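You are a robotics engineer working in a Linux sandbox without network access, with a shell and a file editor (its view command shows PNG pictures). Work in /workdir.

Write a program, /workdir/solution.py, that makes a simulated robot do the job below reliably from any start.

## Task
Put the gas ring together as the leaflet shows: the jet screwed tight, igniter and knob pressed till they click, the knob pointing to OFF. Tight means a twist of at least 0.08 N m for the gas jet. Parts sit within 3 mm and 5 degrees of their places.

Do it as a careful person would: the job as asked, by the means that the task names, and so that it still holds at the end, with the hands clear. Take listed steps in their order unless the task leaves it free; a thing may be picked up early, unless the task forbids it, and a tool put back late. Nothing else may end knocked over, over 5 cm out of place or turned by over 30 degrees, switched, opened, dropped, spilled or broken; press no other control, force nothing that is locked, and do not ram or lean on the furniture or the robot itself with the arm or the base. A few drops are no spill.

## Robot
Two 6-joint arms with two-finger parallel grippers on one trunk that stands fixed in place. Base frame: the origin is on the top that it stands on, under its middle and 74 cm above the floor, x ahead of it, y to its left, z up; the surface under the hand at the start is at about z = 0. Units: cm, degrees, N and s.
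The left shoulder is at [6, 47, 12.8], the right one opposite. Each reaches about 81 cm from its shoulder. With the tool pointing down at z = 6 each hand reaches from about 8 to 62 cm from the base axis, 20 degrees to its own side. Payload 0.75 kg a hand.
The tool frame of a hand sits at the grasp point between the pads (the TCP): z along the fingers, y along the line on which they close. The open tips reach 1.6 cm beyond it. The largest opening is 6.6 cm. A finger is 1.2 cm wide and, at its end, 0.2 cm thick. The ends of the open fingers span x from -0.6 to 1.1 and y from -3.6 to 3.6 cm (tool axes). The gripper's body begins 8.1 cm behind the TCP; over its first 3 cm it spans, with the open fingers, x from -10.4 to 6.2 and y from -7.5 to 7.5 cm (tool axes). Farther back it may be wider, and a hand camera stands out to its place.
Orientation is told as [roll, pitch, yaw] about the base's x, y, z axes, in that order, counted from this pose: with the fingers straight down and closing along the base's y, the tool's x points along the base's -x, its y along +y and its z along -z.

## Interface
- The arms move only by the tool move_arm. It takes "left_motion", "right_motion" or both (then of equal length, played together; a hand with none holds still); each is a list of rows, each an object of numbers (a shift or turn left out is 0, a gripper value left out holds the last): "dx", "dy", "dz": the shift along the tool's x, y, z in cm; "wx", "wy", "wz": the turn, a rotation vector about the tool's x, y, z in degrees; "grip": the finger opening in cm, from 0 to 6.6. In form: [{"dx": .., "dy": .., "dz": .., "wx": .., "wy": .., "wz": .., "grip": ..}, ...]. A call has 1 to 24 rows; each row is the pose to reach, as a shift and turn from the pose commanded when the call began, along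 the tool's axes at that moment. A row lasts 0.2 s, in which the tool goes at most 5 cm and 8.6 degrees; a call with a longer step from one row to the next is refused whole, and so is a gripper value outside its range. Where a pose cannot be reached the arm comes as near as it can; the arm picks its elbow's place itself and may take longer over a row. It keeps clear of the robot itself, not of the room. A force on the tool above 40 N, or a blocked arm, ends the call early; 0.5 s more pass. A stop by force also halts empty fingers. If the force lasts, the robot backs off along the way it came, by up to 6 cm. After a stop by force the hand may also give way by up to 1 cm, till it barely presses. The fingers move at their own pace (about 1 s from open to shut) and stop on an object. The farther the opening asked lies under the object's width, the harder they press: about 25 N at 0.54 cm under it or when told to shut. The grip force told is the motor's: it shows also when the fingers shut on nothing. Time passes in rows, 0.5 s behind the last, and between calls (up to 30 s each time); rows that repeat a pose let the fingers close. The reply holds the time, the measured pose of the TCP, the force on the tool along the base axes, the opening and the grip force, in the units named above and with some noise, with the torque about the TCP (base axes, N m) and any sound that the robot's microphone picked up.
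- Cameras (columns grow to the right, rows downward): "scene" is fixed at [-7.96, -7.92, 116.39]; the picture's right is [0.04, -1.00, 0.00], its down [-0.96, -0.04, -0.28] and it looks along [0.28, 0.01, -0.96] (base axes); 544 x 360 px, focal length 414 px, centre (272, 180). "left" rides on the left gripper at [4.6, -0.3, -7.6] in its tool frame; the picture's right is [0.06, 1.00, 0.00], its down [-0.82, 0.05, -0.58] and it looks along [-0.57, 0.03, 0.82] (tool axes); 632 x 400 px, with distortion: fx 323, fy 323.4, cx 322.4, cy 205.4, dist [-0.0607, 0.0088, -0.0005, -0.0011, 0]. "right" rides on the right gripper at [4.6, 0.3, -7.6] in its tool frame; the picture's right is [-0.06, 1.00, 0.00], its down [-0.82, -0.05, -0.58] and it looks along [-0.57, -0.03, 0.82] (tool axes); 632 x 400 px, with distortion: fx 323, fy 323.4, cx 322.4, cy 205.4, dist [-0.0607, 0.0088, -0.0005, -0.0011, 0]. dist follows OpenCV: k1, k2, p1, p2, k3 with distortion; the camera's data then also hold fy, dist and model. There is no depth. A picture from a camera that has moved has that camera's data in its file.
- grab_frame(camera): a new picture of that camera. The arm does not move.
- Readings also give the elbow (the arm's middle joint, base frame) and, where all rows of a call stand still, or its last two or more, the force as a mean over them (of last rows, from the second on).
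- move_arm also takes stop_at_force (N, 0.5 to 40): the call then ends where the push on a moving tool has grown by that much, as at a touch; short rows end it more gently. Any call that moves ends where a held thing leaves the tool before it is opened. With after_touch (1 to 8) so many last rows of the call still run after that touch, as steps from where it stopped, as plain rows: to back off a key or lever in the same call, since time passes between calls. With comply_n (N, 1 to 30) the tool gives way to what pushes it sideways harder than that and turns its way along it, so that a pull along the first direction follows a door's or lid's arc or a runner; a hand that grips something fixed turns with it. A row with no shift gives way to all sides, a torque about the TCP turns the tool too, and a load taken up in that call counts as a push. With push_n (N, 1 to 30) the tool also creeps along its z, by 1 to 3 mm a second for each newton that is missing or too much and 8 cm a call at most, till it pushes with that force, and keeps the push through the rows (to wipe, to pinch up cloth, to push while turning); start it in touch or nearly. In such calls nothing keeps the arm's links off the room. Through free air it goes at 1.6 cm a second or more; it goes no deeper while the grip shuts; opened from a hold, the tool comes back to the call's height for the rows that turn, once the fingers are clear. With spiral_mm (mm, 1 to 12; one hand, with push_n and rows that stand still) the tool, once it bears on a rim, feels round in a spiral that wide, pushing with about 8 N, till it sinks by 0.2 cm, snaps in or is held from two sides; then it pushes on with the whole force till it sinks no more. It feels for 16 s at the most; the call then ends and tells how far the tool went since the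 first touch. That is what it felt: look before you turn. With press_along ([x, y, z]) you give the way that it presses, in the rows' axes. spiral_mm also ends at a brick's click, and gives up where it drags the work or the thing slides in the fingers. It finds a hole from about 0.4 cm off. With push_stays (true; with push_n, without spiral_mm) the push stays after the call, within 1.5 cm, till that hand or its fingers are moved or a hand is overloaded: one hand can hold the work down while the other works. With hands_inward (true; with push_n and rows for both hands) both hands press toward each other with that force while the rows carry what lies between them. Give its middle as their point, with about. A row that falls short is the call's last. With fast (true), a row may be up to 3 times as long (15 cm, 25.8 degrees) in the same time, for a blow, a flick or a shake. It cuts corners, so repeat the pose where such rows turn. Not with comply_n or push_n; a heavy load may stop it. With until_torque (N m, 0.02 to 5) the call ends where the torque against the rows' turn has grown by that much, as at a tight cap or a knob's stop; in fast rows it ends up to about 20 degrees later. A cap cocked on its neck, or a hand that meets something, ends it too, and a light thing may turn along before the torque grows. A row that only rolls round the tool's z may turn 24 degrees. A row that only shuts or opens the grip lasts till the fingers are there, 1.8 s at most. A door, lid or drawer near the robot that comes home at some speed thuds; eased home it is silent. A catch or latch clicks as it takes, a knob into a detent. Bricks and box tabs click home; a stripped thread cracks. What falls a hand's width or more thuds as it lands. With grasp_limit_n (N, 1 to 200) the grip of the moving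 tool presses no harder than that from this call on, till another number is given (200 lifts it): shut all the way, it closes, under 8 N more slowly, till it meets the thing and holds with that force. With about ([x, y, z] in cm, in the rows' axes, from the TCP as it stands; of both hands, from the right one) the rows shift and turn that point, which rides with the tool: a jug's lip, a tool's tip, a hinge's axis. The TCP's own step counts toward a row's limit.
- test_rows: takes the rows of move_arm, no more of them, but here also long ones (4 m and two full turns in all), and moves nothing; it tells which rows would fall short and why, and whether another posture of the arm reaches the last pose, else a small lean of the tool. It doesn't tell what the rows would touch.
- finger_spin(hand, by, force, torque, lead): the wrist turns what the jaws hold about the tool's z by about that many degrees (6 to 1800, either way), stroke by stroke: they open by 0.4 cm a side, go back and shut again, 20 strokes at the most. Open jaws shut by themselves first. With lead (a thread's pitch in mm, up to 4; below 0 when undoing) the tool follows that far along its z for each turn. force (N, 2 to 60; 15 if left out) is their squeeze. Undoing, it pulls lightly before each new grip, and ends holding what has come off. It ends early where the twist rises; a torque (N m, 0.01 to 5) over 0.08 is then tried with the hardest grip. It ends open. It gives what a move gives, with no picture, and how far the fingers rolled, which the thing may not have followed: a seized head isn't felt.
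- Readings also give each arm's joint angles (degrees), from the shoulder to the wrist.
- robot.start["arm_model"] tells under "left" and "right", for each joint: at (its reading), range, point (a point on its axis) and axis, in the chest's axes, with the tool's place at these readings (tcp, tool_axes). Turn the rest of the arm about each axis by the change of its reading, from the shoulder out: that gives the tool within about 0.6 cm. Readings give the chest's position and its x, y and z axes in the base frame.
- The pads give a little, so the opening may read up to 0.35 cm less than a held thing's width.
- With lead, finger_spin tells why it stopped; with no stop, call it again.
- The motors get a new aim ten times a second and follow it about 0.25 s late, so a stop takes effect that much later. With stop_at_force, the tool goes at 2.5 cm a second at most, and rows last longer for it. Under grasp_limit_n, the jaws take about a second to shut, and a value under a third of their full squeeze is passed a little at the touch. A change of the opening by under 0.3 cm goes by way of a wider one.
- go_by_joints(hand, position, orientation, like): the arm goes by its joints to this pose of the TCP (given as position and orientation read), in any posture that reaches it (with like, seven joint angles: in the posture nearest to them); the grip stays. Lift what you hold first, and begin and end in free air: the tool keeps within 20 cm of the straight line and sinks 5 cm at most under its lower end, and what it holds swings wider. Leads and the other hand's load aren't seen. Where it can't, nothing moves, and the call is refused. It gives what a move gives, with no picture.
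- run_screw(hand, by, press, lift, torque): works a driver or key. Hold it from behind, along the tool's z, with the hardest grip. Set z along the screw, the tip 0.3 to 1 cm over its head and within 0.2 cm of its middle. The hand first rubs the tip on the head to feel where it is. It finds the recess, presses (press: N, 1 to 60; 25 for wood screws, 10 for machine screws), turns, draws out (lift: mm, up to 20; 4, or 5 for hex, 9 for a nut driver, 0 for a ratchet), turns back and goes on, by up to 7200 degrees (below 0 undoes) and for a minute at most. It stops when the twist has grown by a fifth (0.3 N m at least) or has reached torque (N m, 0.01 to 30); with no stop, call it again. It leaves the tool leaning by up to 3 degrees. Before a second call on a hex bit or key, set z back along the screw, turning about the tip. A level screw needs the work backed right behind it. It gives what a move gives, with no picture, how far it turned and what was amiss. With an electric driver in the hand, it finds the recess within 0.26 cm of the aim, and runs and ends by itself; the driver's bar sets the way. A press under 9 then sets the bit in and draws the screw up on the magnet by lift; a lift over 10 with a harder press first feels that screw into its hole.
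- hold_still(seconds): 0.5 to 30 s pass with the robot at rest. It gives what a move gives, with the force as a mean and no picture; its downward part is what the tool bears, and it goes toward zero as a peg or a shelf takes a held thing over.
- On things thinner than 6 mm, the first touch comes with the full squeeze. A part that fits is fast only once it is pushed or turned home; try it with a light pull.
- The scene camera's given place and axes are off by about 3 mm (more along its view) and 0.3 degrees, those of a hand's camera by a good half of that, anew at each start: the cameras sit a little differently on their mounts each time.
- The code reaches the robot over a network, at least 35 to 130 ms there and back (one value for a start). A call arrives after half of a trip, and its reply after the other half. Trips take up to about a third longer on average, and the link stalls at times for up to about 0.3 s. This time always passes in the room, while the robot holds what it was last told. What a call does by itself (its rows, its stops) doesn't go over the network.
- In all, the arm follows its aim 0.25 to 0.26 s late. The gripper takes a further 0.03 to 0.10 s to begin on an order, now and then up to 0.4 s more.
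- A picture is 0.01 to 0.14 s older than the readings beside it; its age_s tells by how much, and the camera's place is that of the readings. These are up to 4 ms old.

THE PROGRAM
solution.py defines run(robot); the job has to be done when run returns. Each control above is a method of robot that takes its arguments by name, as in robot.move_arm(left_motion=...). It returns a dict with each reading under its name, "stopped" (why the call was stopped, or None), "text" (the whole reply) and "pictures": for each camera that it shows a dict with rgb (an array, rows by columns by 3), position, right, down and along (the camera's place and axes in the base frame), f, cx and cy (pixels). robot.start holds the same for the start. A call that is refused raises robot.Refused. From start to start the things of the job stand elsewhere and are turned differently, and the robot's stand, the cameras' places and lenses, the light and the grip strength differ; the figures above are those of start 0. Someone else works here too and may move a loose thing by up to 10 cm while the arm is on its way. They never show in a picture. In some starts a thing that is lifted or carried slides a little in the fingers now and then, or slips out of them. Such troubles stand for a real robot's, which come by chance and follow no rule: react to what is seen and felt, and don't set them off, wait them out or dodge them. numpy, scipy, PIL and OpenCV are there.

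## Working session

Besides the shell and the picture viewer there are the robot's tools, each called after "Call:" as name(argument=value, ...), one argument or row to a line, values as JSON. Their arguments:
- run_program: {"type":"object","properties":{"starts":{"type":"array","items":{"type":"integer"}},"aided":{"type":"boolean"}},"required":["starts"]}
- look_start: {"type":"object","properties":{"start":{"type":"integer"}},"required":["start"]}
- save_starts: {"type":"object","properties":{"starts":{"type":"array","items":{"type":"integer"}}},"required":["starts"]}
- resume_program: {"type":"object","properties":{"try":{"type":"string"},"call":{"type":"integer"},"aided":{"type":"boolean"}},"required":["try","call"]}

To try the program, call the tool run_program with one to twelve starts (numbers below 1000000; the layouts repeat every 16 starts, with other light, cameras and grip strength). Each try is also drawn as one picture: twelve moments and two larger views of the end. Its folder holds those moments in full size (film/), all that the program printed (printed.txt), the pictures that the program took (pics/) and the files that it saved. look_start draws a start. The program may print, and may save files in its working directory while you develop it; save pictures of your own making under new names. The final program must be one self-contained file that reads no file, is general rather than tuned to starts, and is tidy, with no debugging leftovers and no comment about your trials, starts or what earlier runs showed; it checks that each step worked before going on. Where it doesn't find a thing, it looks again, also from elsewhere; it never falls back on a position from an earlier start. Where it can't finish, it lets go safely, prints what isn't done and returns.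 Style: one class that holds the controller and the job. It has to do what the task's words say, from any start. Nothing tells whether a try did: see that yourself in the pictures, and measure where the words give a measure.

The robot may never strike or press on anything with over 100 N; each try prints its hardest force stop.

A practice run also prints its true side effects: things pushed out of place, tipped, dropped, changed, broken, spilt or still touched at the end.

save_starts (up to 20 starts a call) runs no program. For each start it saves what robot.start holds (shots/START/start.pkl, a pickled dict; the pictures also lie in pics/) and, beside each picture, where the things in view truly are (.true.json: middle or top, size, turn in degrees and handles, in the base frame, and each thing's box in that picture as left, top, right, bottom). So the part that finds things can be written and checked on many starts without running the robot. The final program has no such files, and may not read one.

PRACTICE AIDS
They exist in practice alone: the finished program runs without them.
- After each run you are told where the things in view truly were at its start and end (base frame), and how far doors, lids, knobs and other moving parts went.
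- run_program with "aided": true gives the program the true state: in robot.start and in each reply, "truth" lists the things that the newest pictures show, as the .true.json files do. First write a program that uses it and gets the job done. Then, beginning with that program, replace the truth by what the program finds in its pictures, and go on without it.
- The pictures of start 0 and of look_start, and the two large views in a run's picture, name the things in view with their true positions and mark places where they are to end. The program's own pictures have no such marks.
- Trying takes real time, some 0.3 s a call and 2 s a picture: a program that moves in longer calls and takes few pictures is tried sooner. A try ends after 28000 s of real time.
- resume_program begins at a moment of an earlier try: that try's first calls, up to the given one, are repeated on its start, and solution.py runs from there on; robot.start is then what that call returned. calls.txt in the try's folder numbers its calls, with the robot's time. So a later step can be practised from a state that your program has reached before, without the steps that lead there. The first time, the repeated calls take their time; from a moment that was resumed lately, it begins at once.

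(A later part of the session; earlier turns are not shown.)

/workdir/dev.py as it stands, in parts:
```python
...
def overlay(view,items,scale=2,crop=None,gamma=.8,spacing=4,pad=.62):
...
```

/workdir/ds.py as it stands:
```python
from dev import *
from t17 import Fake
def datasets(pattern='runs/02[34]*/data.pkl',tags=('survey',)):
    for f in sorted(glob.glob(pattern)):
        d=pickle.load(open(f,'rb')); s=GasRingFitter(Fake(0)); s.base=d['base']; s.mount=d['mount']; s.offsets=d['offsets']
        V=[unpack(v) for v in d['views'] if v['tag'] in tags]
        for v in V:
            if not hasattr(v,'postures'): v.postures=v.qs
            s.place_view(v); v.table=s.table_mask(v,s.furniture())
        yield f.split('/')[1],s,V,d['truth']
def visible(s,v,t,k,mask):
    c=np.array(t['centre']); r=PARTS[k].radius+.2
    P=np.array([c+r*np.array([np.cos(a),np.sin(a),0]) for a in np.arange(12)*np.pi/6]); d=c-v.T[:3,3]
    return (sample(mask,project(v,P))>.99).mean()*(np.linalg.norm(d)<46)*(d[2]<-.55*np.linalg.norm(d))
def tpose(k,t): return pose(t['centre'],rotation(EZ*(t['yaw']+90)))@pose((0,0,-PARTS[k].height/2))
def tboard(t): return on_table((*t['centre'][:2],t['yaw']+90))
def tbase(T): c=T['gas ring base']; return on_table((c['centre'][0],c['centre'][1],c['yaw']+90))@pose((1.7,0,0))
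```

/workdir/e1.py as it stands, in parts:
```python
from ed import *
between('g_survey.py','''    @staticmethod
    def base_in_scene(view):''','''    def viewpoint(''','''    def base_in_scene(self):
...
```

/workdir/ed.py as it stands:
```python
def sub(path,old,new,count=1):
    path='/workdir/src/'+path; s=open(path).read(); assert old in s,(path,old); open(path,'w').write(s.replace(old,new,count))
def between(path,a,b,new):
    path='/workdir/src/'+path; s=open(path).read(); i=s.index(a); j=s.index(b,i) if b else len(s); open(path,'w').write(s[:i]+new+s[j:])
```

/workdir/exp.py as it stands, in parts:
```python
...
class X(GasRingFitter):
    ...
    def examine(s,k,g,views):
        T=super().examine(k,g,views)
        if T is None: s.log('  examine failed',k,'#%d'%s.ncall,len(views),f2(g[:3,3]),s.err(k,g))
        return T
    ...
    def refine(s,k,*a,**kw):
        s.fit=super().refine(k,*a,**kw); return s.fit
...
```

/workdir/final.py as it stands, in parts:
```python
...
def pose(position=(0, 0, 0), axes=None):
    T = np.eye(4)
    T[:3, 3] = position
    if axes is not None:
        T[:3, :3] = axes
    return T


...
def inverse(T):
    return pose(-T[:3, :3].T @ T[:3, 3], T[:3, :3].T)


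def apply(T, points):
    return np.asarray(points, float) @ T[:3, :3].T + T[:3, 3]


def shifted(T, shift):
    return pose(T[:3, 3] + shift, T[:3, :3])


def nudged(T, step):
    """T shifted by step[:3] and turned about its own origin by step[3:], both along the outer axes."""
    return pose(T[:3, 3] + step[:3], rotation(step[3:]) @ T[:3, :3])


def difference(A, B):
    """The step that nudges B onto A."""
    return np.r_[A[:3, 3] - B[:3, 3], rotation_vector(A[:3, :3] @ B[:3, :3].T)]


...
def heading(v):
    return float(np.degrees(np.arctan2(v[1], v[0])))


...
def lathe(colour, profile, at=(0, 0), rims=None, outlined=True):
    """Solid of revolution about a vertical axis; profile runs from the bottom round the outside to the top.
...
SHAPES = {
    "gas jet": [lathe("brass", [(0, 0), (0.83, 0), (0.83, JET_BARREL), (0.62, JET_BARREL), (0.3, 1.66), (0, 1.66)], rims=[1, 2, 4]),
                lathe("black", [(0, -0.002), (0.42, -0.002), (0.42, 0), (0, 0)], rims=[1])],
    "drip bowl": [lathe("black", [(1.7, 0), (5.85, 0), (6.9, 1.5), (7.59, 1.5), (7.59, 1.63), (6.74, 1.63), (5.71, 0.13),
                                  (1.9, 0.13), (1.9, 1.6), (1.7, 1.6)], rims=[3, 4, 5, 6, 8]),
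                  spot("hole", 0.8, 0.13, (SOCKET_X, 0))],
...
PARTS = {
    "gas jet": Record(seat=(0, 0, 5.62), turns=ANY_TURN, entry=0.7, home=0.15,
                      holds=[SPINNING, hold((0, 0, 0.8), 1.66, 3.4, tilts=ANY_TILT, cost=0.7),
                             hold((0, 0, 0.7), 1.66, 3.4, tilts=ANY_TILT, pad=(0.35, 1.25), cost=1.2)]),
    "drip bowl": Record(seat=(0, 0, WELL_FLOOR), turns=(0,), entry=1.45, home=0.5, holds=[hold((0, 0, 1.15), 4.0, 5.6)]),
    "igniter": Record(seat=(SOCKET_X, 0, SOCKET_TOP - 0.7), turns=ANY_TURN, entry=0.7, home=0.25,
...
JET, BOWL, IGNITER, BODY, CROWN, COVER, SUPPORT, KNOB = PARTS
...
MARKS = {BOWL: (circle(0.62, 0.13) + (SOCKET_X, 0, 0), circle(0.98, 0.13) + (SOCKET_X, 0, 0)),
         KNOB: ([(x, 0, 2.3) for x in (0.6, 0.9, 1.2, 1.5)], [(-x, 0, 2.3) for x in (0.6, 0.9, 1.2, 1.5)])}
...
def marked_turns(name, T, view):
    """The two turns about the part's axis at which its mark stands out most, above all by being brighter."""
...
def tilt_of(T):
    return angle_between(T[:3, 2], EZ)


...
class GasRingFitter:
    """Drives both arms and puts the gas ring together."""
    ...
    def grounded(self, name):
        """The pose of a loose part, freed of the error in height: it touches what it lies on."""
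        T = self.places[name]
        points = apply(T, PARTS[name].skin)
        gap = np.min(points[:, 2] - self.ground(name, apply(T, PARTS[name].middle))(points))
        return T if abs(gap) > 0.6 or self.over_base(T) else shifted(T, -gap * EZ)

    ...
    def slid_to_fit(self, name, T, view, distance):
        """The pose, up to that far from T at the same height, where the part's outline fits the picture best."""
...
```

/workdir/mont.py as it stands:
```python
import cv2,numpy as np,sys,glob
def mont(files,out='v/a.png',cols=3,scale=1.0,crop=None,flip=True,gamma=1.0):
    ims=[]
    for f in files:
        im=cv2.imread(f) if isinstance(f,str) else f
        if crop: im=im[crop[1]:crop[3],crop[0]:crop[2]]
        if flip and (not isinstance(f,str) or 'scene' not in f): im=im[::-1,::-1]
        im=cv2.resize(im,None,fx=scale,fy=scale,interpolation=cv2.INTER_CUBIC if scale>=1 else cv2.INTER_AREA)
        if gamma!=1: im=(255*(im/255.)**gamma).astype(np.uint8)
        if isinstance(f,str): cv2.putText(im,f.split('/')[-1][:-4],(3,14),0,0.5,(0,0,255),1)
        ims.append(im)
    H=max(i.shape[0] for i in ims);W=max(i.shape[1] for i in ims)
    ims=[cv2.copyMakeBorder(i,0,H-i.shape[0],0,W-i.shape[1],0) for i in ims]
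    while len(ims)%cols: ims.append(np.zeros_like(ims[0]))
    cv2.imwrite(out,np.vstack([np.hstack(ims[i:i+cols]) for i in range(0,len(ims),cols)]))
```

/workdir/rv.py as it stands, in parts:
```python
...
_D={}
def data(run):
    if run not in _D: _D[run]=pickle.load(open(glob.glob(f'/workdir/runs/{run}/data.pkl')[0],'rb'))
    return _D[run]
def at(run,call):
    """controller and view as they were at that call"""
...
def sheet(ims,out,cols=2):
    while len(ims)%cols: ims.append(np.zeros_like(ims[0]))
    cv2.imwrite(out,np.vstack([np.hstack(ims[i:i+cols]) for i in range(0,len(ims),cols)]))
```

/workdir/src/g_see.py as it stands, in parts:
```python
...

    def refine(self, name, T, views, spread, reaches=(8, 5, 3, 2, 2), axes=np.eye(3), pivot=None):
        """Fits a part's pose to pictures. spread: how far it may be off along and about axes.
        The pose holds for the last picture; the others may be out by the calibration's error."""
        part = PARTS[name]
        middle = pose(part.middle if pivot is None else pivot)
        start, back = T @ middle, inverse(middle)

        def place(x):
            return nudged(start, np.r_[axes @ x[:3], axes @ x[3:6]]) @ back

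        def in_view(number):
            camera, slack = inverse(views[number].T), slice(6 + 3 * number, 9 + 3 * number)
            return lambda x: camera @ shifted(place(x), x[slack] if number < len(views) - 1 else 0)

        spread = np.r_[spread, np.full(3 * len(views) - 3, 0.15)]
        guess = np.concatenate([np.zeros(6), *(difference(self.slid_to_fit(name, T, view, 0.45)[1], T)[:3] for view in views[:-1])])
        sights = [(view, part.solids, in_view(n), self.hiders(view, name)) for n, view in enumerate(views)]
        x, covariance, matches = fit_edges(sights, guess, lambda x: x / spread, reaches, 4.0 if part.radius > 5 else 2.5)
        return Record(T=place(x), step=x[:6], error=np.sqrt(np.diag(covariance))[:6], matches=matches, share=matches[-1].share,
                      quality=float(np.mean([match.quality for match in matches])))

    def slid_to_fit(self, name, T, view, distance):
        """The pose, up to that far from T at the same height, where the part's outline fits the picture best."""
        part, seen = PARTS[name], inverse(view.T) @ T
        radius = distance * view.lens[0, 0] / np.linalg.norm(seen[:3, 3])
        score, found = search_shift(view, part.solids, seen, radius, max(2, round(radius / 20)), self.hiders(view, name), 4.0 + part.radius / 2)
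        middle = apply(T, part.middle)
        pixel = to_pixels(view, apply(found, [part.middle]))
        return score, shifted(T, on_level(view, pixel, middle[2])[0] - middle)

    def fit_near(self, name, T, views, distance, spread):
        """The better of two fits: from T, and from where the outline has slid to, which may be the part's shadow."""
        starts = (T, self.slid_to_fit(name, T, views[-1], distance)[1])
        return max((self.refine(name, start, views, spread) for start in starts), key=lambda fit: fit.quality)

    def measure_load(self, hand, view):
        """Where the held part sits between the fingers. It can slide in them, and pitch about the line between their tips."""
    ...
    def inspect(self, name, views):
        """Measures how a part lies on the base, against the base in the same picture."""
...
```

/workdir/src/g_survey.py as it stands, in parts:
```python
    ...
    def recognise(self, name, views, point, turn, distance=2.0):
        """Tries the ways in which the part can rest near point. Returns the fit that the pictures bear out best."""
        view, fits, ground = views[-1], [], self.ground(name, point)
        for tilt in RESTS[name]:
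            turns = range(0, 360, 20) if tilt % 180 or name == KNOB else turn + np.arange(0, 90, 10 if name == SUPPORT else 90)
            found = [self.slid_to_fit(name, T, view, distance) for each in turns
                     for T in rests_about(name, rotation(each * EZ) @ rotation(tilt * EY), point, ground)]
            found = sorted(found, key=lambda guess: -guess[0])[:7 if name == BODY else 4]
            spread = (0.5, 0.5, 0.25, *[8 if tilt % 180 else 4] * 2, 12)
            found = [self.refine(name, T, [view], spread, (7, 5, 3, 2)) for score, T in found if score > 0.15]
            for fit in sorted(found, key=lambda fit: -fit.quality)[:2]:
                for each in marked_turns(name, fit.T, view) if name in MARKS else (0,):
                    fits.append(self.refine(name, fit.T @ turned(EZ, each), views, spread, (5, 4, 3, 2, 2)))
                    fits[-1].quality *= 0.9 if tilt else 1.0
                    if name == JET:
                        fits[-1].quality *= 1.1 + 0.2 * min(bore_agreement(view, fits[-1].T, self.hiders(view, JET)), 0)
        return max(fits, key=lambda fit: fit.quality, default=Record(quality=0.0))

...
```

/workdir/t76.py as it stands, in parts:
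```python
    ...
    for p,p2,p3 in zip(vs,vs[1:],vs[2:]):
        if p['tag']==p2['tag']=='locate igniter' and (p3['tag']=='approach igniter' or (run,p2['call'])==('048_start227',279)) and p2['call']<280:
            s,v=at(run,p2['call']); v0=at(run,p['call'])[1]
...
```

```bash
cd /workdir && grep -n -A4 -B2 "examine failed" runs/049_*/log.txt | cut -c1-170 | head -70
cat > t80.py <<'E'
from rv import *
for run,cs,k in (('049_start243',(474,476),KNOB),('049_start255',(338,340),COVER)):
    s,v=at(run,cs[1]); v0=at(run,cs[0])[1]
    o=s.refine; Q=[]
    def ref(*a,**kw):
        f=o(*a,**kw); Q.append(f); print('  ',len(a[2]),apply(f.T,PARTS[k].middle).round(2),'T%.0f y%.0f q%.2f'%(tilt_of(f.T),heading(f.T[:2,0]),f.quality),[round(m.quality,2) for m in f.matches]); return f
    s.refine=ref
    print(run,apply(s.places[k],PARTS[k].middle).round(2))
    T=s.examine(k,s.places[k],[v0,v]); print(T is not None)
    best=max([f for f in Q if len(f.matches)==2],key=lambda f:f.quality)
    globals().setdefault('ims',[]).extend([overlay(w,[(PARTS[k].solids,best.T)],crop=380,pad=1.0) for w in (v0,v)])
sheet(ims,'v/a.png',4)
E
python t80.py
```

```text
runs/049_start240/log.txt-17-!! TROUBLE in try_part #85 the gas jet slipped out of the fingers
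runs/049_start240/log.txt-18-    #86 t=185.4 ['stopped (left hand): the held thing left the tool; the commanded pose is now the measured one']
runs/049_start240/log.txt:19:  examine failed gas jet #90 2 [23.57 39.94 0.00] 
runs/049_start240/log.txt-20-  tell_ends [0.15 -0.99 0.02] [0.16 -0.99 0.03] #97
runs/049_start240/log.txt-21-located gas jet #97 [22.84 42.87 0.96] 
runs/049_start240/log.txt-22-approach gas jet left tilt 45 cost 7.6 pad [0.35 1.25] goal [37.19 -6.17 5.62] T0 real=410
runs/049_start240/log.txt-23-  down q0.56  miss [-0.03 -0.02 -0.10 0.21 -0.87 0.17] #106 F[1.00 -1.50 -0.90] w3.40
--
runs/049_start243/log.txt-192-INSPECT pan support #472 q0.79 SEEN [-0.06 0.05 0.03] y90.1 t0.2  True
runs/049_start243/log.txt-193-CHECKPOINT 472 control knob t=682 real=1162
runs/049_start243/log.txt:194:  examine failed control knob #476 2 [20.91 14.95 0.27] 
runs/049_start243/log.txt-195-  search control knob #476-488 [20.71 14.91 0.02] 
runs/049_start243/log.txt-196-located control knob #492 [20.85 15.10 0.07] 
runs/049_start243/log.txt-197-approach control knob left tilt -10 cost 0.4 pad [0.35 1.05] goal [24.22 -1.01 6.20] T0 real=1205
runs/049_start243/log.txt-198-  down q0.68  miss [0.06 -0.07 0.04 0.02 0.29 -0.12] #501 F[-0.10 1.60 1.20] w3.20
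--
runs/049_start255/log.txt-127-    #331 t=498.6 ['stopped in row 9 (right hand): the held thing left the tool; the commanded pose is now the measured one']
runs/049_start255/log.txt-128-!! TROUBLE in try_part #331 the burner cover slipped out of the fingers
runs/049_start255/log.txt:129:  examine failed burner cover #336 2 [20.54 -36.61 0.00] 
runs/049_start255/log.txt:130:  examine failed burner cover #340 2 [17.82 -36.00 0.04] 
runs/049_start255/log.txt-131-  search burner cover #340-348 [17.69 -35.64 0.13] 
runs/049_start255/log.txt-132-located burner cover #352 [17.43 -35.81 -0.04] 
runs/049_start255/log.txt-133-approach burner cover right tilt 25 cost 2.6 pad [0.35 1.05] goal [35.50 8.33 8.05] T0 real=905
runs/049_start255/log.txt-134-  down q0.84  miss [-0.00 0.02 -0.05 0.12 0.16 0.09] #362 F[0.40 0.60 0.30] w6.56
049_start243 [20.95 15.07  1.42]
   2 [20.89 15.1   1.14] T9 y-77 q0.41 [np.float64(0.51), np.float64(0.31)]
   2 [20.88 15.11  1.15] T9 y-77 q0.41 [np.float64(0.51), np.float64(0.31)]
   1 [20.87 15.1   1.24] T1 y-10 q0.60 [np.float64(0.6)]
   1 [20.88 15.07  1.19] T3 y-7 q0.59 [np.float64(0.59)]
   1 [20.88 15.04  1.14] T2 y174 q0.49 [np.float64(0.49)]
   1 [20.89 15.08  1.17] T2 y-34 q0.40 [np.float64(0.4)]
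   2 [20.87 15.06  1.16] T3 y-83 q0.38 [np.float64(0.43), np.float64(0.32)]
   2 [20.85 15.06  1.18] T4 y-123 q0.37 [np.float64(0.43), np.float64(0.31)]
   2 [20.87 15.07  1.17] T3 y-89 q0.39 [np.float64(0.44), np.float64(0.33)]
   2 [20.85 15.09  1.24] T3 y-125 q0.38 [np.float64(0.47), np.float64(0.29)]
False
049_start255 [ 17.84 -36.01   0.73]
   2 [ 17.57 -35.99   0.54] T0 y5 q0.16 [np.float64(0.14), np.float64(0.18)]
   2 [ 17.58 -36.     0.53] T0 y2 q0.17 [np.float64(0.16), np.float64(0.17)]
   1 [ 17.47 -35.8    0.76] T0 y0 q0.85 [np.float64(0.85)]
   2 [ 17.57 -35.99   0.54] T0 y0 q0.34 [np.float64(0.39), np.float64(0.3)]
False
```

View /workdir/v/a.png

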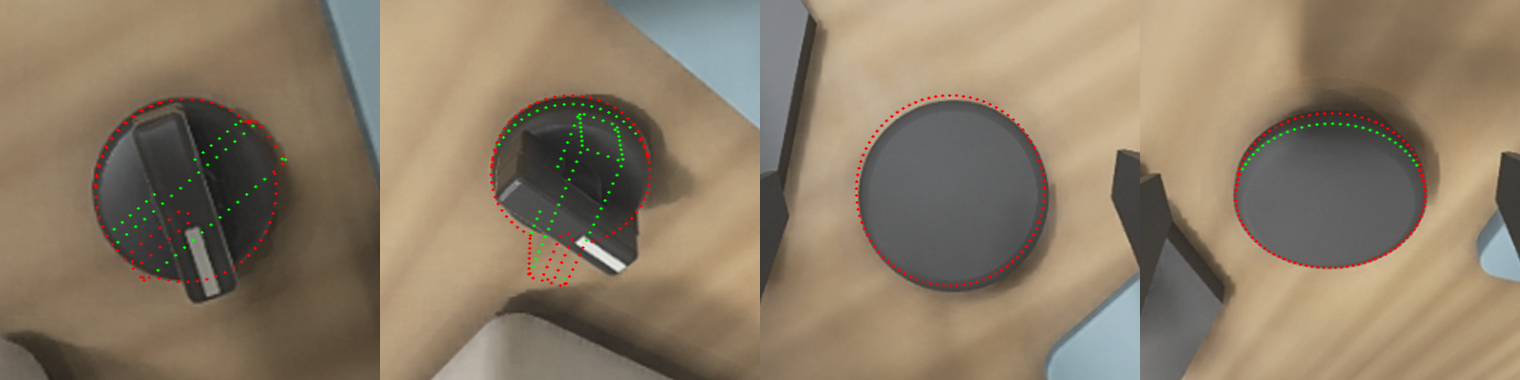

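```bash
cd /workdir && cat src/c_models.py && cat dev.py | head -60
```

```text
# ---------------------------------------------------------------- shapes of the hand and of the parts (cm)

CAMERA_MOUNT = {"left": pose((4.67, -0.27, -7.62), rotation((-28.12, -26.45, 83.61))),
                "right": pose((4.65, 0.27, -7.60), rotation((-26.90, -28.55, 90.18)))}


def finger_solids(width, knuckles=False):
    solids = []
    for side in (1, -1):
        c = np.array([(0.85, -0.01, 1.6), (-0.146, -0.01, 1.6), (0.85, 0.15, 1.6), (-0.146, 0.15, 1.6),
                      (-3.106, 0.82, -6.5), (1.946, 2.684, -4.0), (-3.1, 2.7, -6.5), (1.9, 0.6, -4.0)])
        c = (c + (0, width / 2, 0)) * (1, side, 1)
        solids.append(block("black", c, [c[[0, 1]], c[[0, 2]], (c[1], (c[1] + 3 * c[4]) / 4), (c[2], (2 * c[2] + 3 * c[5]) / 5)]))
        if knuckles:
            corners = [(x, side * (width / 2 + y), z) for x, z, inner in ((2.5, -4.3, 0.4), (3.3, -5.4, 0.4), (3.3, -7.5, 0.6),
                                                                           (-3.1, -6.4, 0.81), (-3.1, -7.5, 0.9), (1.5, -3.6, 0.55))
                       for y in (inner, 4.2)]
            solids.append(block("black", corners, []))
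    return solids


# The base's frame: on the table under the middle of the well, x away from the knob.
DECK, WELL_FLOOR, STUB_TOP, SOCKET_TOP, SPINDLE_TOP = 6.0, 4.57, 6.28, 5.36, 7.5
SOCKET_X, SPINDLE_X, FOOT = -3.69, -12.5, 8.2
BASE_OUTLINE = rectangle(-15.5, 10.5, -11.5, 11.5)


def base_solids():
    def arc(x, y, start):
        return [(x + 1.12 * np.cos(a), y + 1.12 * np.sin(a)) for a in np.radians(start + np.arange(0, 91, 30))]

    back, front = arc(9.29, -10.33, 270) + arc(9.29, 10.33, 0), arc(-14.36, 10.33, 90) + arc(-14.36, -10.33, 180)
    mark = rectangle(-10.41, -9.86, -0.12, 0.12)
    decks = (back + [(7.2, 11.45), (7.2, -11.45)], front + [(-7.2, 11.45), (-7.2, -11.45)],
             rectangle(-7.2, 7.2, 7.2, 11.45), rectangle(-7.2, 7.2, -11.45, -7.2))
    return [
        block("white", upright(back + front, 0, WELL_FLOOR), loop(back + front, DECK)),
        lathe("white", [(7.09, WELL_FLOOR), (10.2, WELL_FLOOR), (10.2, DECK), (7.08, DECK)], rims=[0, 3], outlined=False),
        *(block("white", upright(deck, WELL_FLOOR, DECK), []) for deck in decks),
        lathe("steel", [(0, WELL_FLOOR), (1.09, WELL_FLOOR), (1.09, 5.47), (0, 5.47)]),
        lathe("brass", [(0, 5.47), (0.37, 5.47), (0.37, 6.2), (0.29, STUB_TOP), (0, STUB_TOP)]),
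        lathe("brass", [(0.38, WELL_FLOOR), (0.585, WELL_FLOOR), (0.585, SOCKET_TOP), (0.38, SOCKET_TOP)], (SOCKET_X, 0), [0, 1, 2]),
        lathe("brass", [(0, DECK), (0.81, DECK), (0.81, 6.06), (0.295, 6.06), (0.295, 7.44), (0.175, 7.56), (0, 7.56)],
              (SPINDLE_X, 0), [1, 2, 4, 5]),
        block("red", upright(mark, DECK, DECK + 0.002), loop(mark, DECK + 0.002)),
        *(lathe("black", [(0.626, DECK), (0.993, DECK), (0.993, 6.5), (0.626, 6.5)], (x, y))
          for x in (FOOT, -FOOT) for y in (FOOT, -FOOT))]


BASE = base_solids()


def support_solids():
    fin = [(8.57, 1.92), (8.57, 3.8), (8.0, 4.48), (3.8, 4.48), (3.8, 4.0), (6.2, 1.92)]
    solids = []
    for T in (turned(EZ, quarter) for quarter in (0, 90, 180, 270)):
        solids += [prism("black", rectangle(7.8, 8.58, -8.58, 8.58), 1.76, 2.53, T),
                   prism("black", fin, -0.28, 0.28, T @ turned(EX, 90)),
                   lathe("black", [(0, 0), (0.52, 0), (0.52, 1.76), (0, 1.76)], apply(T, (FOOT, FOOT, 0))[:2], [1])]
    return solids


def spot(colour, radius, z, at=(0, 0)):
    return lathe(colour, [(0, z), (radius, z), (radius, z + 0.002), (0, z + 0.002)], at, [2])


JET_BARREL = 1.22
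POINTER = rectangle(0.3, 1.66, -0.137, 0.137)
SHAPES = {
    "gas jet": [lathe("brass", [(0, 0), (0.83, 0), (0.83, JET_BARREL), (0.62, JET_BARREL), (0.3, 1.66), (0, 1.66)], rims=[1, 2, 4]),
                lathe("black", [(0, -0.002), (0.42, -0.002), (0.42, 0), (0, 0)], rims=[1])],
    "drip bowl": [lathe("black", [(1.7, 0), (5.85, 0), (6.9, 1.5), (7.59, 1.5), (7.59, 1.63), (6.74, 1.63), (5.71, 0.13),
                                  (1.9, 0.13), (1.9, 1.6), (1.7, 1.6)], rims=[3, 4, 5, 6, 8]),
                  spot("hole", 0.8, 0.13, (SOCKET_X, 0))],
    "igniter": [lathe("china", [(0, 0.7), (0.5, 0.7), (0.5, 2.75), (0.4, 2.85), (0, 2.85)], rims=[1, 2]),
                lathe("steel", [(0, 0), (0.31, 0), (0.31, 0.7), (0, 0.7)], rims=[1]),
                lathe("steel", [(0, 2.85), (0.105, 2.85), (0.105, 3.36), (0, 3.36)], rims=[2])],
    "burner body": [lathe("steel", [(1.16, 0), (1.6, 0), (1.6, 2.21), (3.0, 2.21), (3.0, 2.79), (2.3, 2.79), (2.3, 3.2),
                                    (2.02, 3.38), (2.02, 2.79), (1.16, 2.79)])],
    "flame crown": [lathe("brass", [(2.425, 0), (3.0, 0), (3.0, 1.22), (2.425, 1.22)])],
    "burner cover": [lathe("black", [(0, 0), (2.3, 0), (2.3, 0.65), (2.985, 0.65), (2.985, 1.17), (2.7, 1.4), (0, 1.4)], rims=[1, 3, 4])],
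    "pan support": support_solids(),
    "control knob": [lathe("black", [(0, 0), (1.885, 0), (1.885, 0.46), (1.76, 0.66), (0, 0.66)], rims=[1, 2]),
                     lathe("black", [(0, 0.66), (0.7, 0.66), (0.7, 1.55), (0, 1.55)], rims=[], outlined=False),
                     prism("black", rectangle(-1.73, 1.73, -0.445, 0.445), 0.66, 2.3),
                     block("white", upright(POINTER, 2.3, 2.302), loop(POINTER, 2.302))]}


def hold(point, width, opening, yaws=range(0, 360, 15), tilts=range(-70, 71, 5), pad=(0.35, 1.05), cost=0.0):
    """A way to grip a part: the point of it between the pads, its width there, how far the fingers open, the tool's turns
    and tilts on the part, and the tool's x and z at that point. tools are the tool's poses in the part's frame."""
    angles, pad = list(itertools.product(yaws, tilts)), np.array([pad[0], 0, pad[1]])
    tools = np.array([pose(point, rotation(yaw * EZ) @ rotation(tilt * EY) @ TOOL_DOWN) @ pose(-pad) for yaw, tilt in angles])
    return Record(point=point, width=width, opening=opening, angles=angles, tools=tools, pad=pad, cost=cost)


ANY_TURN, ANY_TILT = range(0, 360, 15), range(-175, 181, 5)
SPINNING = hold((0, 0, 0.8), 1.66, 3.4, tilts=(0,), pad=(0, 1.05))
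# In the leaflet's order. seat: the part's place in the base's frame; turns: the turns about its axis that it may have there;
# entry: how far above its seat the part first meets something; home: how far above its rest it surely has gone in.
PARTS = {
    "gas jet": Record(seat=(0, 0, 5.62), turns=ANY_TURN, entry=0.7, home=0.15,
                      holds=[SPINNING, hold((0, 0, 0.8), 1.66, 3.4, tilts=ANY_TILT, cost=0.7),
                             hold((0, 0, 0.7), 1.66, 3.4, tilts=ANY_TILT, pad=(0.35, 1.25), cost=1.2)]),
    "drip bowl": Record(seat=(0, 0, WELL_FLOOR), turns=(0,), entry=1.45, home=0.5, holds=[hold((0, 0, 1.15), 4.0, 5.6)]),
    "igniter": Record(seat=(SOCKET_X, 0, SOCKET_TOP - 0.7), turns=ANY_TURN, entry=0.7, home=0.25,
                      holds=[hold((0, 0, 2.2), 1.0, 2.8), hold((0, 0, 2.1), 1.0, 2.8, pad=(0.35, 1.42), cost=0.5)]),
    "burner body": Record(seat=(0, 0, WELL_FLOOR), turns=ANY_TURN, entry=1.6, home=0.6, holds=[hold((0, 0, 2.7), 6.0, 6.6)]),
    "flame crown": Record(seat=(0, 0, 7.43), turns=ANY_TURN, entry=0.6, home=0.33, holds=[hold((0, 0, 0.9), 6.0, 6.6)]),
    "burner cover": Record(seat=(0, 0, 8.05), turns=ANY_TURN, entry=0.65, home=0.4, holds=[hold((0, 0, 1.1), 5.97, 6.6)]),
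    "pan support": Record(seat=(0, 0, DECK + 0.12), turns=(0, 90, 180, 270), entry=0.4, home=0.2,
                          holds=[hold(apply(turned(EZ, a), (6.2, 0, 3.55)), 4.77, 6.2, (a + 90, a + 270), range(-15, 16, 5))
                                 for a in (0, 90, 180, 270)]),
    "control knob": Record(seat=(SPINDLE_X, 0, 6.2), turns=(0,), entry=1.35, home=0.25,
                           holds=[hold((0, 0, 1.4), 1.4, 3.2, (0, 180), range(-30, 31, 5)),
                                  hold((0, 0, 1.55), 1.4, 3.2, (0, 180), (-50, -45, -40, -35, 35, 40, 45, 50), cost=1.0)])}


def skin(solids, spacing):
    """Points all over the solids of revolution, and along the edges of the blocks."""
    def along(a, b):
        return np.linspace(a, b, int(np.linalg.norm(b - a) / spacing) + 2)

    points = []
    for solid in solids:
        if solid.faces is not None:
            points += [along(a, b) for a, b in solid.lines]
            continue
        for r, z in np.vstack([along(a, b)[1:] for a, b in zip(solid.profile, np.roll(solid.profile, -1, 0))]):
            points.append(solid.at + circle(r, z, int(2 * np.pi * r / spacing) + 1))
    return np.vstack(points)


JET, BOWL, IGNITER, BODY, CROWN, COVER, SUPPORT, KNOB = PARTS
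for _name, _part in PARTS.items():
    _part.solids = SHAPES[_name]
    _part.height = max(solid.high[2] for solid in _part.solids)
    _part.radius = max(solid.high[0] for solid in _part.solids)
    _part.middle = _part.height / 2 * EZ
    _part.round = len(_part.turns) > 4
    _part.skin = skin(_part.solids, 0.08 + 0.04 * _part.radius)
    _part.spheres = np.insert(skin(_part.solids, 0.5 + 0.2 * _part.radius), 3, 0.1, axis=1)

# The tilts at which each part can rest.
RESTS = {"gas jet": (0, 90, 143, 180), "drip bowl": (0,), "igniter": (0, 90), "burner body": (0, 57, 180), "flame crown": (0,),
         "burner cover": (0,), "pan support": (0,), "control knob": (0,)}
# The tilts at which a fallen part may be set down on its way back to upright, the best first.
DETOURS = {JET: (0, 20, 90), IGNITER: (0, 90), BODY: (0, 57)}
# Further grips that serve only to take a part to a better place.
DETOUR_HOLDS = {IGNITER: [hold((0, 0, 1.8), 1.0, 2.8, tilts=range(-125, 126, 5), pad=(0.35, 1.25)),
                          hold((0, 0, 1.8), 1.0, 2.0, tilts=range(-120, 121, 10), pad=(0.35, 1.4), cost=2.0)],
                KNOB: [hold((0, 0, 1.6), 3.46, 5.2, (90, 270), range(-30, 31, 5), cost=2.0)]}
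# How far above its seat a part rests before it is screwed or pressed home.
LOOSE = {JET: 0.38, IGNITER: 0.1, KNOB: 0.1}
CLICKING = (IGNITER, KNOB)
# The wrist's stroke and the length of the jet's thread in degrees, and the twist (N m) that a tight jet withstands.
STROKE, THREAD, TIGHT = 288, 1080, 0.09
# The part that guides another into its seat.
GUIDES = {BODY: BOWL, CROWN: BODY, COVER: CROWN}
# What tells how a part is turned: pairs of points on its mark and beside it.
MARKS = {BOWL: (circle(0.62, 0.13) + (SOCKET_X, 0, 0), circle(0.98, 0.13) + (SOCKET_X, 0, 0)),
         KNOB: ([(x, 0, 2.3) for x in (0.6, 0.9, 1.2, 1.5)], [(-x, 0, 2.3) for x in (0.6, 0.9, 1.2, 1.5)])}
import sys,json,glob,pickle,os,time
_src=''.join(open(_f).read() for _f in sorted(glob.glob('/workdir/src/[a-y]_*.py')))
open('/tmp/_all_%d.py'%os.getuid(),'w').write(_src)
exec(compile(_src,'/tmp/_all_%d.py'%os.getuid(),'exec'))
from mont import mont
np.set_printoptions(precision=2,suppress=True,linewidth=200)
def load(path):
    j=json.load(open(path+'.json')); j['rgb']=cv2.imread(path+'.png')[...,::-1]; return make_view(j)
def TT(p,o=(0,0,0)): return pose(p,tool_axes(o))
def overlay(view,items,scale=2,crop=None,gamma=.8,spacing=4,pad=.62):
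    im=(255*(view.rgb[...,::-1]/255)**gamma).astype(np.uint8); alluv=[]; cols=[]
    for solids,T in items:
        C=inverse(view.T)@T
        e=visible_edges(solids,view,C,spacing)
        alluv.append(to_pixels(view,apply(C,e.points))); cols+=[(0,0,255) if a!=b else (0,255,0) for a,b in zip(e.behind,e.ahead)]
    uv=np.vstack(alluv) if alluv else np.zeros((0,2)); size=(int(im.shape[1]*scale),int(im.shape[0]*scale)); M=np.array([[scale,0,(scale-1)/2],[0,scale,(scale-1)/2]],float)
    if crop:
        size=(crop,crop)
        c,w=((uv.min(0)+uv.max(0))/2,max((uv.max(0)-uv.min(0)).max()*pad,16)) if len(uv) else (np.array(im.shape[1::-1])/2,300)
        k=crop/2/w; M=np.array([[k,0,crop/2-c[0]*k],[0,k,crop/2-c[1]*k]])
    im=cv2.warpAffine(im,M,size,flags=cv2.INTER_CUBIC)
    for p,c in zip(uv@M[:,:2].T+M[:,2],cols): cv2.circle(im,tuple((p*16).astype(int)),14,c,-1,cv2.LINE_AA,4)
    return im
def pack(v):
    d=dict(vars(v)); d['rgb']=cv2.imencode('.png',v.rgb.astype(np.uint8))[1]; d['free']=cv2.imencode('.png',(v.free*255).astype(np.uint8))[1]; d['slopes']={}; return d
def unpack(d):
    d=dict(d); d['rgb']=cv2.imdecode(d['rgb'],1).astype(np.float32); d['free']=cv2.imdecode(d['free'],0).astype(np.float32)/255; d['slopes']={}; return Record(**d)
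```

```bash
cd /workdir && cat > t80.py <<'E'
from rv import *
run,cs,k='049_start255',(338,340),COVER
s,v=at(run,cs[1]); v0=at(run,cs[0])[1]
T=s.places[k]
ims=[]
for w in (v0,v):
    f=max((s.refine(k,shifted(T,d),[w],(0.5,0.5,0.25,4,4,12)) for d in ((0,0,0),(-.35,.2,0))),key=lambda f:f.quality); print(w.hand,apply(f.T,PARTS[k].middle).round(2),f.quality,tilt_of(f.T))
    ims.append(overlay(w,[(PARTS[k].solids,f.T)],crop=380,pad=1.0))
for w in (v0,v):
    sc,R=s.slid_to_fit(k,f.T,w,0.45); print(sc,difference(R,f.T)[:3])
for reaches in ((5,4,3,2,2),(8,5,3,2,2)):
    g=s.refine(k,f.T,[v0,v],(0.5,0.5,0.25,4,4,12),reaches); print(g.step,g.quality)
print(s.places.keys())
sheet(ims,'v/a.png',2)
E
python t80.py
```

```text
right [ 17.8  -36.01   0.74] 0.9170134787337679 1.146470592289375
right [ 17.47 -35.79   0.76] 0.8530819900896158 0.2549754599281789
0.7303759102052921 [ 0.33 -0.22  0.  ]
0.6559798470172726 [-0.  0.  0.]
[ 0.09 -0.18 -0.2   0.36 -0.04  3.49] 0.2635476804839354
[ 0.01 -0.02 -0.02 -0.06 -0.14 -4.07] 0.8378649751717984
dict_keys(['pan support', 'control knob', 'gas jet', 'drip bowl', 'igniter', 'burner body', 'flame crown', 'burner cover'])
```

```bash
cd /workdir && cp -r src src_049 && cat t66.py t53.py t73.py && grep -n "def nudged" -A6 src/a_geom.py
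```

```text
# regression: measure_load with early exit at 0.48 vs. 0.75
from rv import *
import rv,inspect as I,re,textwrap
f2=lambda v:'['+' '.join('%.2f'%x for x in np.ravel(v))+']'
src=open('src/g_see.py').read(); a=src.index('    def measure_load'); b=src.index('    def measure_base')
def variant(thr):
    ns=dict(globals()); exec(textwrap.dedent(src[a:b]).replace('best.merit > 0.48','best.merit > %s'%thr),ns); return ns['measure_load']
A,B=variant(0.48),variant(0.75); n=0
for run in sys.argv[1:]:
    run=os.path.basename(run)
    for p in data(run)['views']:
        st=pickle.loads(p['state']); l=st['load'].get(p['hand'])
        if not l: continue
        s,v=at(run,p['call']); load=s.load[v.hand]; old=load.in_tool; R=[]; n+=1
        for F in (A,B):
            load.in_tool=old
            try: f=F(s,v.hand,v)
            except Trouble: break
            R.append(f)
            if f.merit>0.75: break
        if len(R)==2 and not np.allclose(R[0].T,R[1].T):
            m=pose(PARTS[load.name].middle); d=difference(inverse(v.tool)@R[1].T@m,inverse(v.tool)@R[0].T@m)
            if np.linalg.norm(d[:3])>0.06 or np.linalg.norm(d[3:])>1.5: print(run,p['call'],load.name,'q %.2f -> %.2f'%(R[0].quality,R[1].quality),f2(d),flush=True)
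    rv._D.clear()
print(n)
# examine() regression over recorded pairs of close views
from rv import *
import exp,rv
only=os.environ.get('K')
for run in sys.argv[1:]:
    d=data(run); vs=d['views']; out=[]; seen={}
    for p,p2 in zip(vs,vs[1:]):
        k=p['tag'].split(' ',1)[-1]
        if not p['tag'].startswith('locate') or p2['tag']!=p['tag'] or k not in p2['inview'] or p2['call']-p['call']>4 or (only and only not in k): continue
        s,v2=at(run,p2['call']); _,v1=at(run,p['call'])
        if k not in s.places or s.load[v2.hand] or k in s.fitted: continue
        seen[k]=seen.get(k,0)+1
        if seen[k]>2: continue
        s.close_views=lambda *a: [v1]; s.truth=v2.truth
        t0=time.time(); T=s.examine(k,s.places[k],[v1,v2])
        print(run,p2['call'],k[:8],'NONE' if T is None else exp.X.err(s,k,T)+(' ax'+exp.f2(T[:2,2]) if tilt_of(T)>40 else ''),'%.1fs'%(time.time()-t0),flush=True)
    rv._D.clear()
# jet examine regression on dev runs: prints candidates per rest
from rv import *
import re
lay=pickle.load(open('layouts.pkl','rb'))
runs=[os.path.basename(r) for r in sorted(glob.glob('runs/03[2349]_*')+glob.glob('runs/04[34]_*'))]
for run in runs[int(sys.argv[1])::2]:
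    try: d=data(run)
    except Exception: continue
    cs=[p['call'] for p in d['views'] if p['tag']=='locate gas jet'][:2]
    if len(cs)<2: continue
    try: s,v=at(run,cs[1]); v0=at(run,cs[0])[1]
    except Exception as e: print(run,e); continue
    if JET not in s.places: continue
    views=[v0,v]; guess=s.places[JET]; s.measure_boards(v,guess[:3,3])
    orig=s.refine; L=[]
    def ref(name,T,vs,*a,**k):
        f=orig(name,T,vs,*a,**k)
        if len(vs)==2: L.append((tilt_of(f.T),f.quality,[bore_agreement(x,s.slid_to_fit(JET,f.T,x,0.45)[1] if x is not v else f.T,s.hiders(x,JET)) for x in views]))
        return f
    s.refine=ref; s.tell_ends=lambda T:T
    T=s.examine(JET,guess,views)
    out=[]
    for lo,hi in ((0,35),(60,120),(120,160),(160,181)):
        c=[x for x in L if lo<=x[0]<hi]
        if c: x=max(c,key=lambda x:x[1]); out.append('%3.0f q%.2f %4.1f %4.1f'%(x[0],x[1],*x[2]))
    print(run[:3],'%3s L%-2d'%(run[9:],int(run[9:])%16),'->%3.0f |'%(tilt_of(T) if T is not None else -1),' | '.join(out),flush=True)
    import rv; rv._D.clear()
61:def nudged(T, step):
62-    """T shifted by step[:3] and turned about its own origin by step[3:], both along the outer axes."""
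63-    return pose(T[:3, 3] + step[:3], rotation(step[3:]) @ T[:3, :3])
64-
65-
66-def difference(A, B):
67-    """The step that nudges B onto A."""
```

```bash
cd /workdir && python - <<'E'
from ed import *
sub('g_see.py','''        start, back = T @ middle, inverse(middle)

        def place(x):
            return nudged(start, np.r_[axes @ x[:3], axes @ x[3:6]]) @ back
''','''        start, back = T @ middle, inverse(middle)
        showing = np.eye(3) - part.round * np.outer(T[:3, 2], T[:3, 2])

        def place(x):
            return nudged(start, np.r_[axes @ x[:3], showing @ axes @ x[3:6]]) @ back
''')
sub('g_survey.py','''for each in marked_turns(name, fit.T, view) if name in MARKS else (0,):''','''for each in (0, *(marked_turns(name, fit.T, view) if name in MARKS else ())):''')
E
cat > t81.py <<'E'
# old vs new refine on recorded views
from rv import *
import rv,textwrap
src=open('src_049/g_see.py').read(); a=src.index('    def refine'); b=src.index('    def slid_to_fit')
ns=dict(globals()); exec(textwrap.dedent(src[a:b]),ns); OLD=ns['refine']; NEW=GasRingFitter.refine
f2=lambda v:'['+' '.join('%.2f'%x for x in np.ravel(v))+']'
runs=[os.path.basename(r) for r in sorted(glob.glob('runs/04[89]_*'))]
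R={}
for run in runs[int(sys.argv[1])::2]:
    vs=data(run)['views']
    for p0,p in zip(vs,vs[1:]):
        st=pickle.loads(p['state']); l=st['load'].get(p['hand']); kind,_,k=p['tag'].partition(' ')
        if l: kind,k='held',l[0]
        if k not in PARTS or not PARTS[k].round or kind not in('held','approach','locate'): continue
        if kind=='locate' and (p0['tag']!=p['tag'] or p['call']-p0['call']>4): continue
        if kind=='held' and not l: kind='inspect'
        out=[]
        for F in (OLD,NEW):
            GasRingFitter.refine=F; s,v=at(run,p['call'])
            if not l and k not in s.places: break
            o=s.refine; Q=[]
            def ref(*a,**kw):
                f=o(*a,**kw); Q.append(f); return f
            s.refine=ref; s.tell_ends=lambda T:T
            try:
                if kind=='held': f=s.measure_load(v.hand,v)
                elif kind=='approach': f=s.fit_near(k,s.places[k],[v],1.0,(0.3,0.3,0.12,2,2,3))
                elif kind=='inspect': s.inspect(k,[v]); f=max(Q,key=lambda f:f.quality)
                else:
                    T=s.examine(k,s.places[k],[at(run,p0['call'])[1],v]); f=next((f for f in Q if f.T is T),None)
            except Trouble: f=None
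            out.append(f)
        if len(out)<2: continue
        q=[f.quality if f else 0 for f in out]; R.setdefault((kind,k),[]).append(q)
        d=difference(out[1].T@pose(PARTS[k].middle),out[0].T@pose(PARTS[k].middle))[:3] if all(out) else np.zeros(3)
        if abs(q[0]-q[1])>0.12 or np.linalg.norm(d)>0.15: print(run,p['call'],kind,k,'%.2f -> %.2f'%tuple(q),f2(d),flush=True)
    rv._D.clear()
for key,q in sorted(R.items()): print(key,len(q),np.mean(q,0).round(3))
E
(python t81.py 0 > /tmp/a0.txt 2>&1 & python t81.py 1 > /tmp/a1.txt 2>&1; wait); cat /tmp/a0.txt /tmp/a1.txt | cut -c1-130
```

```text
048_start237 406 locate burner cover 0.50 -> 0.46 [0.03 -0.10 -0.15]
049_start243 264 locate igniter 0.65 -> 0.59 [0.00 0.00 -0.28]
049_start243 529 locate burner cover 0.62 -> 0.59 [0.00 -0.13 -0.14]
('approach', 'burner body') 18 [0.67 0.67]
('approach', 'burner cover') 16 [0.8 0.8]
('approach', 'flame crown') 18 [0.78 0.78]
('approach', 'gas jet') 50 [0.73 0.72]
('approach', 'igniter') 20 [0.74 0.74]
('held', 'burner body') 37 [0.67 0.67]
('held', 'burner cover') 32 [0.7 0.7]
('held', 'flame crown') 33 [0.73 0.73]
('held', 'gas jet') 36 [0.65 0.65]
('held', 'igniter') 28 [0.64 0.64]
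('inspect', 'burner body') 9 [0.71 0.71]
('inspect', 'burner cover') 8 [0.64 0.64]
('inspect', 'flame crown') 8 [0.73 0.73]
('inspect', 'gas jet') 8 [0.78 0.78]
('inspect', 'igniter') 8 [0.77 0.77]
('locate', 'burner body') 9 [0.66 0.66]
('locate', 'burner cover') 16 [0.69 0.69]
('locate', 'flame crown') 10 [0.76 0.76]
('locate', 'gas jet') 15 [0.71 0.71]
('locate', 'igniter') 10 [0.72 0.71]
048_start227 226 locate igniter 0.65 -> 0.64 [-0.02 -0.02 -0.15]
048_start227 236 locate igniter 0.67 -> 0.65 [-0.00 -0.04 -0.16]
048_start227 241 locate igniter 0.71 -> 0.69 [0.00 0.00 -0.16]
048_start232 243 locate burner body 0.56 -> 0.62 [-0.04 -0.09 0.13]
048_start239 195 locate igniter 0.69 -> 0.65 [0.04 -0.06 -0.15]
049_start239 204 locate igniter 0.68 -> 0.65 [0.01 -0.09 -0.20]
049_start255 204 locate igniter 0.70 -> 0.66 [0.05 -0.09 -0.22]
049_start255 340 locate burner cover 0.00 -> 0.88 [0.00 0.00 0.00]
049_start255 346 locate burner cover 0.64 -> 0.90 [0.05 0.09 0.15]
('approach', 'burner body') 12 [0.73 0.73]
('approach', 'burner cover') 14 [0.86 0.86]
('approach', 'flame crown') 12 [0.79 0.79]
('approach', 'gas jet') 46 [0.75 0.75]
('approach', 'igniter') 26 [0.69 0.69]
('held', 'burner body') 24 [0.72 0.72]
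('held', 'burner cover') 25 [0.74 0.74]
('held', 'flame crown') 25 [0.75 0.75]
('held', 'gas jet') 37 [0.67 0.67]
('held', 'igniter') 22 [0.64 0.64]
('inspect', 'burner body') 6 [0.76 0.76]
('inspect', 'burner cover') 6 [0.65 0.66]
('inspect', 'flame crown') 6 [0.73 0.73]
('inspect', 'gas jet') 8 [0.76 0.76]
('inspect', 'igniter') 6 [0.76 0.76]
('locate', 'burner body') 8 [0.68 0.69]
('locate', 'burner cover') 21 [0.64 0.7 ]
('locate', 'flame crown') 6 [0.73 0.74]
('locate', 'gas jet') 11 [0.78 0.78]
('locate', 'igniter') 70 [0.34 0.34]
```

```bash
cd /workdir && cat > t82.py <<'E'
from rv import *
import rv,textwrap
src=open('src_049/g_see.py').read(); a=src.index('    def refine'); b=src.index('    def slid_to_fit')
ns=dict(globals()); exec(textwrap.dedent(src[a:b]),ns); OLD=ns['refine']; NEW=GasRingFitter.refine
ims=[]
for run,c in (('049_start243',264),('049_start239',204),('049_start255',204),('048_start239',195)):
    vs=data(run)['views']; c0=[p['call'] for p in vs if p['call']<c][-1]
    for F in (OLD,NEW):
        GasRingFitter.refine=F; s,v=at(run,c); k=IGNITER
        o=s.refine; Q=[]
        def ref(*a,**kw):
            f=o(*a,**kw); Q.append(f); return f
        s.refine=ref; g=s.places[k]
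        T=s.examine(k,g,[at(run,c0)[1],v]); n=[i for i,f in enumerate(Q) if f.T is T][0]; s.places[k]=T
        print(run,n,len(Q),apply(g,PARTS[k].middle).round(2),apply(T,PARTS[k].middle).round(2),'T%.0f'%tilt_of(T),'q%.2f'%Q[n].quality,Q[n].step.round(2),'dz %.2f'%(T[2,3]-s.grounded(k)[2,3]))
        ims.append(overlay(v,[(PARTS[k].solids,T)],crop=300,pad=.8))
    later=[p for p in vs if p['call']>c and p['tag'].endswith('igniter')][:3]
    print('   later',[ (p['tag'][:4],apply(pickle.loads(p['state'])['places'][k],PARTS[k].middle).round(2)) for p in later if k in pickle.loads(p['state'])['places']])
sheet(ims,'v/a.png',4)
E
python t82.py
```

```text
049_start243 8 10 [45.18 13.39  0.51] [45.42 13.74  0.64] T90 q0.65 [ 0.    0.02  0.12  6.59  4.11 -0.49] dz 0.13
049_start243 8 10 [45.18 13.39  0.51] [45.42 13.74  0.36] T89 q0.59 [ 0.    0.03 -0.11  5.64 -1.15 -0.57] dz -0.15
   later [('appr', array([45.42, 13.74,  0.57])), ('appr', array([45.41, 13.62,  0.48]))]
049_start239 8 10 [23.22 54.75  0.79] [23.22 54.67  0.36] T87 q0.68 [-0.    0.03  0.07 -0.89 -7.65 -0.52] dz -0.18
049_start239 8 10 [23.22 54.75  0.79] [23.23 54.57  0.17] T89 q0.65 [ 0.   -0.04 -0.07 -0.9   0.15 -0.22] dz -0.35
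   later [('appr', array([23.22, 54.67,  0.45])), ('appr', array([23.12, 54.6 ,  0.28]))]
049_start255 8 10 [23.48 54.37  0.83] [23.19 54.48  0.26] T89 q0.70 [ 0.02 -0.03 -0.08 -3.38 -4.57 -1.34] dz -0.25
049_start255 8 10 [23.48 54.37  0.83] [23.24 54.4   0.04] T91 q0.66 [ 0.03 -0.06 -0.14 -2.28  0.36 -0.65] dz -0.47
   later [('appr', array([23.19, 54.48,  0.39])), ('appr', array([23.1 , 54.3 ,  0.19]))]
048_start239 9 10 [23.45 54.69  1.05] [23.24 54.67  0.32] T90 q0.69 [ 0.08 -0.08 -0.28 18.52  4.    4.33] dz -0.18
048_start239 9 10 [23.45 54.69  1.05] [23.28 54.61  0.17] T91 q0.65 [ 0.1  -0.1  -0.33 15.32 -3.26  5.64] dz -0.36
   later [('appr', array([23.24, 54.67,  0.32])), ('appr', array([23.12, 54.5 ,  0.2 ])), ('loca', array([23.11, 54.35,  0.15]))]
```

```bash
cd /workdir && cat > t83.py <<'E'
# igniter radius vs. height bias
from rv import *
import rv,textwrap
src=open('src_049/g_see.py').read(); a=src.index('    def refine'); b=src.index('    def slid_to_fit')
ns=dict(globals()); exec(textwrap.dedent(src[a:b]),ns); OLD=ns['refine']; NEW=GasRingFitter.refine
def model(r): return [lathe("china", [(0, 0.7), (r, 0.7), (r, 2.75), (r-0.1, 2.85), (0, 2.85)], rims=[1, 2])]+SHAPES[IGNITER][1:]
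runs=[os.path.basename(r) for r in sorted(glob.glob('runs/04[3489]_*'))]
R={}
for run in runs[int(sys.argv[1])::2]:
    vs=data(run)['views']; n=0
    for p,p2,p3 in zip(vs,vs[1:],vs[2:]):
        if p['tag']==p2['tag']=='locate igniter' and p3['tag']=='approach igniter' and p2['call']<290 and n<3:
            n+=1; row=[]
            for F,r in ((OLD,.5),(NEW,.5),(NEW,.485),(NEW,.47)):
                GasRingFitter.refine=F; PARTS[IGNITER].solids=model(r)
                s,v=at(run,p2['call']); v0=at(run,p['call'])[1]
                o=s.refine; Q=[]
                def ref(*a,**k):
                    f=o(*a,**k); Q.append(f); return f
                s.refine=ref
                T=s.examine(IGNITER,s.places[IGNITER],[v0,v])
                if T is None: row+=[0,0]; continue
                s.places[IGNITER]=T; row+=[max(f.quality for f in Q if f.T is T),T[2,3]-s.grounded(IGNITER)[2,3]]; tilt=tilt_of(T)
            R.setdefault(tilt>45,[]).append(row)
    rv._D.clear()
for k,r in R.items(): print(k,len(r),'\n mean',np.mean(r,0),'\n std ',np.std(r,0))
E
(python t83.py 0 > /tmp/a0.txt 2>&1 & python t83.py 1 > /tmp/a1.txt 2>&1; wait); cat /tmp/a0.txt /tmp/a1.txt | cut -c1-130
```

```text
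False 13 
 mean [ 0.75 -0.03  0.74 -0.06  0.75  0.09  0.73  0.21] 
 std  [0.06 0.06 0.06 0.07 0.06 0.1  0.06 0.14]
True 2 
 mean [ 0.66  0.04  0.62 -0.18  0.65  0.01  0.64  0.22] 
 std  [0.01 0.1  0.04 0.03 0.03 0.05 0.01 0.03]
False 9 
 mean [ 0.77  0.04  0.76 -0.01  0.77  0.15  0.74  0.29] 
 std  [0.03 0.1  0.03 0.1  0.03 0.13 0.04 0.16]
True 11 
 mean [ 0.64 -0.17  0.62 -0.26  0.65 -0.09  0.64  0.05] 
 std  [0.21 0.15 0.2  0.16 0.21 0.11 0.21 0.13]
```

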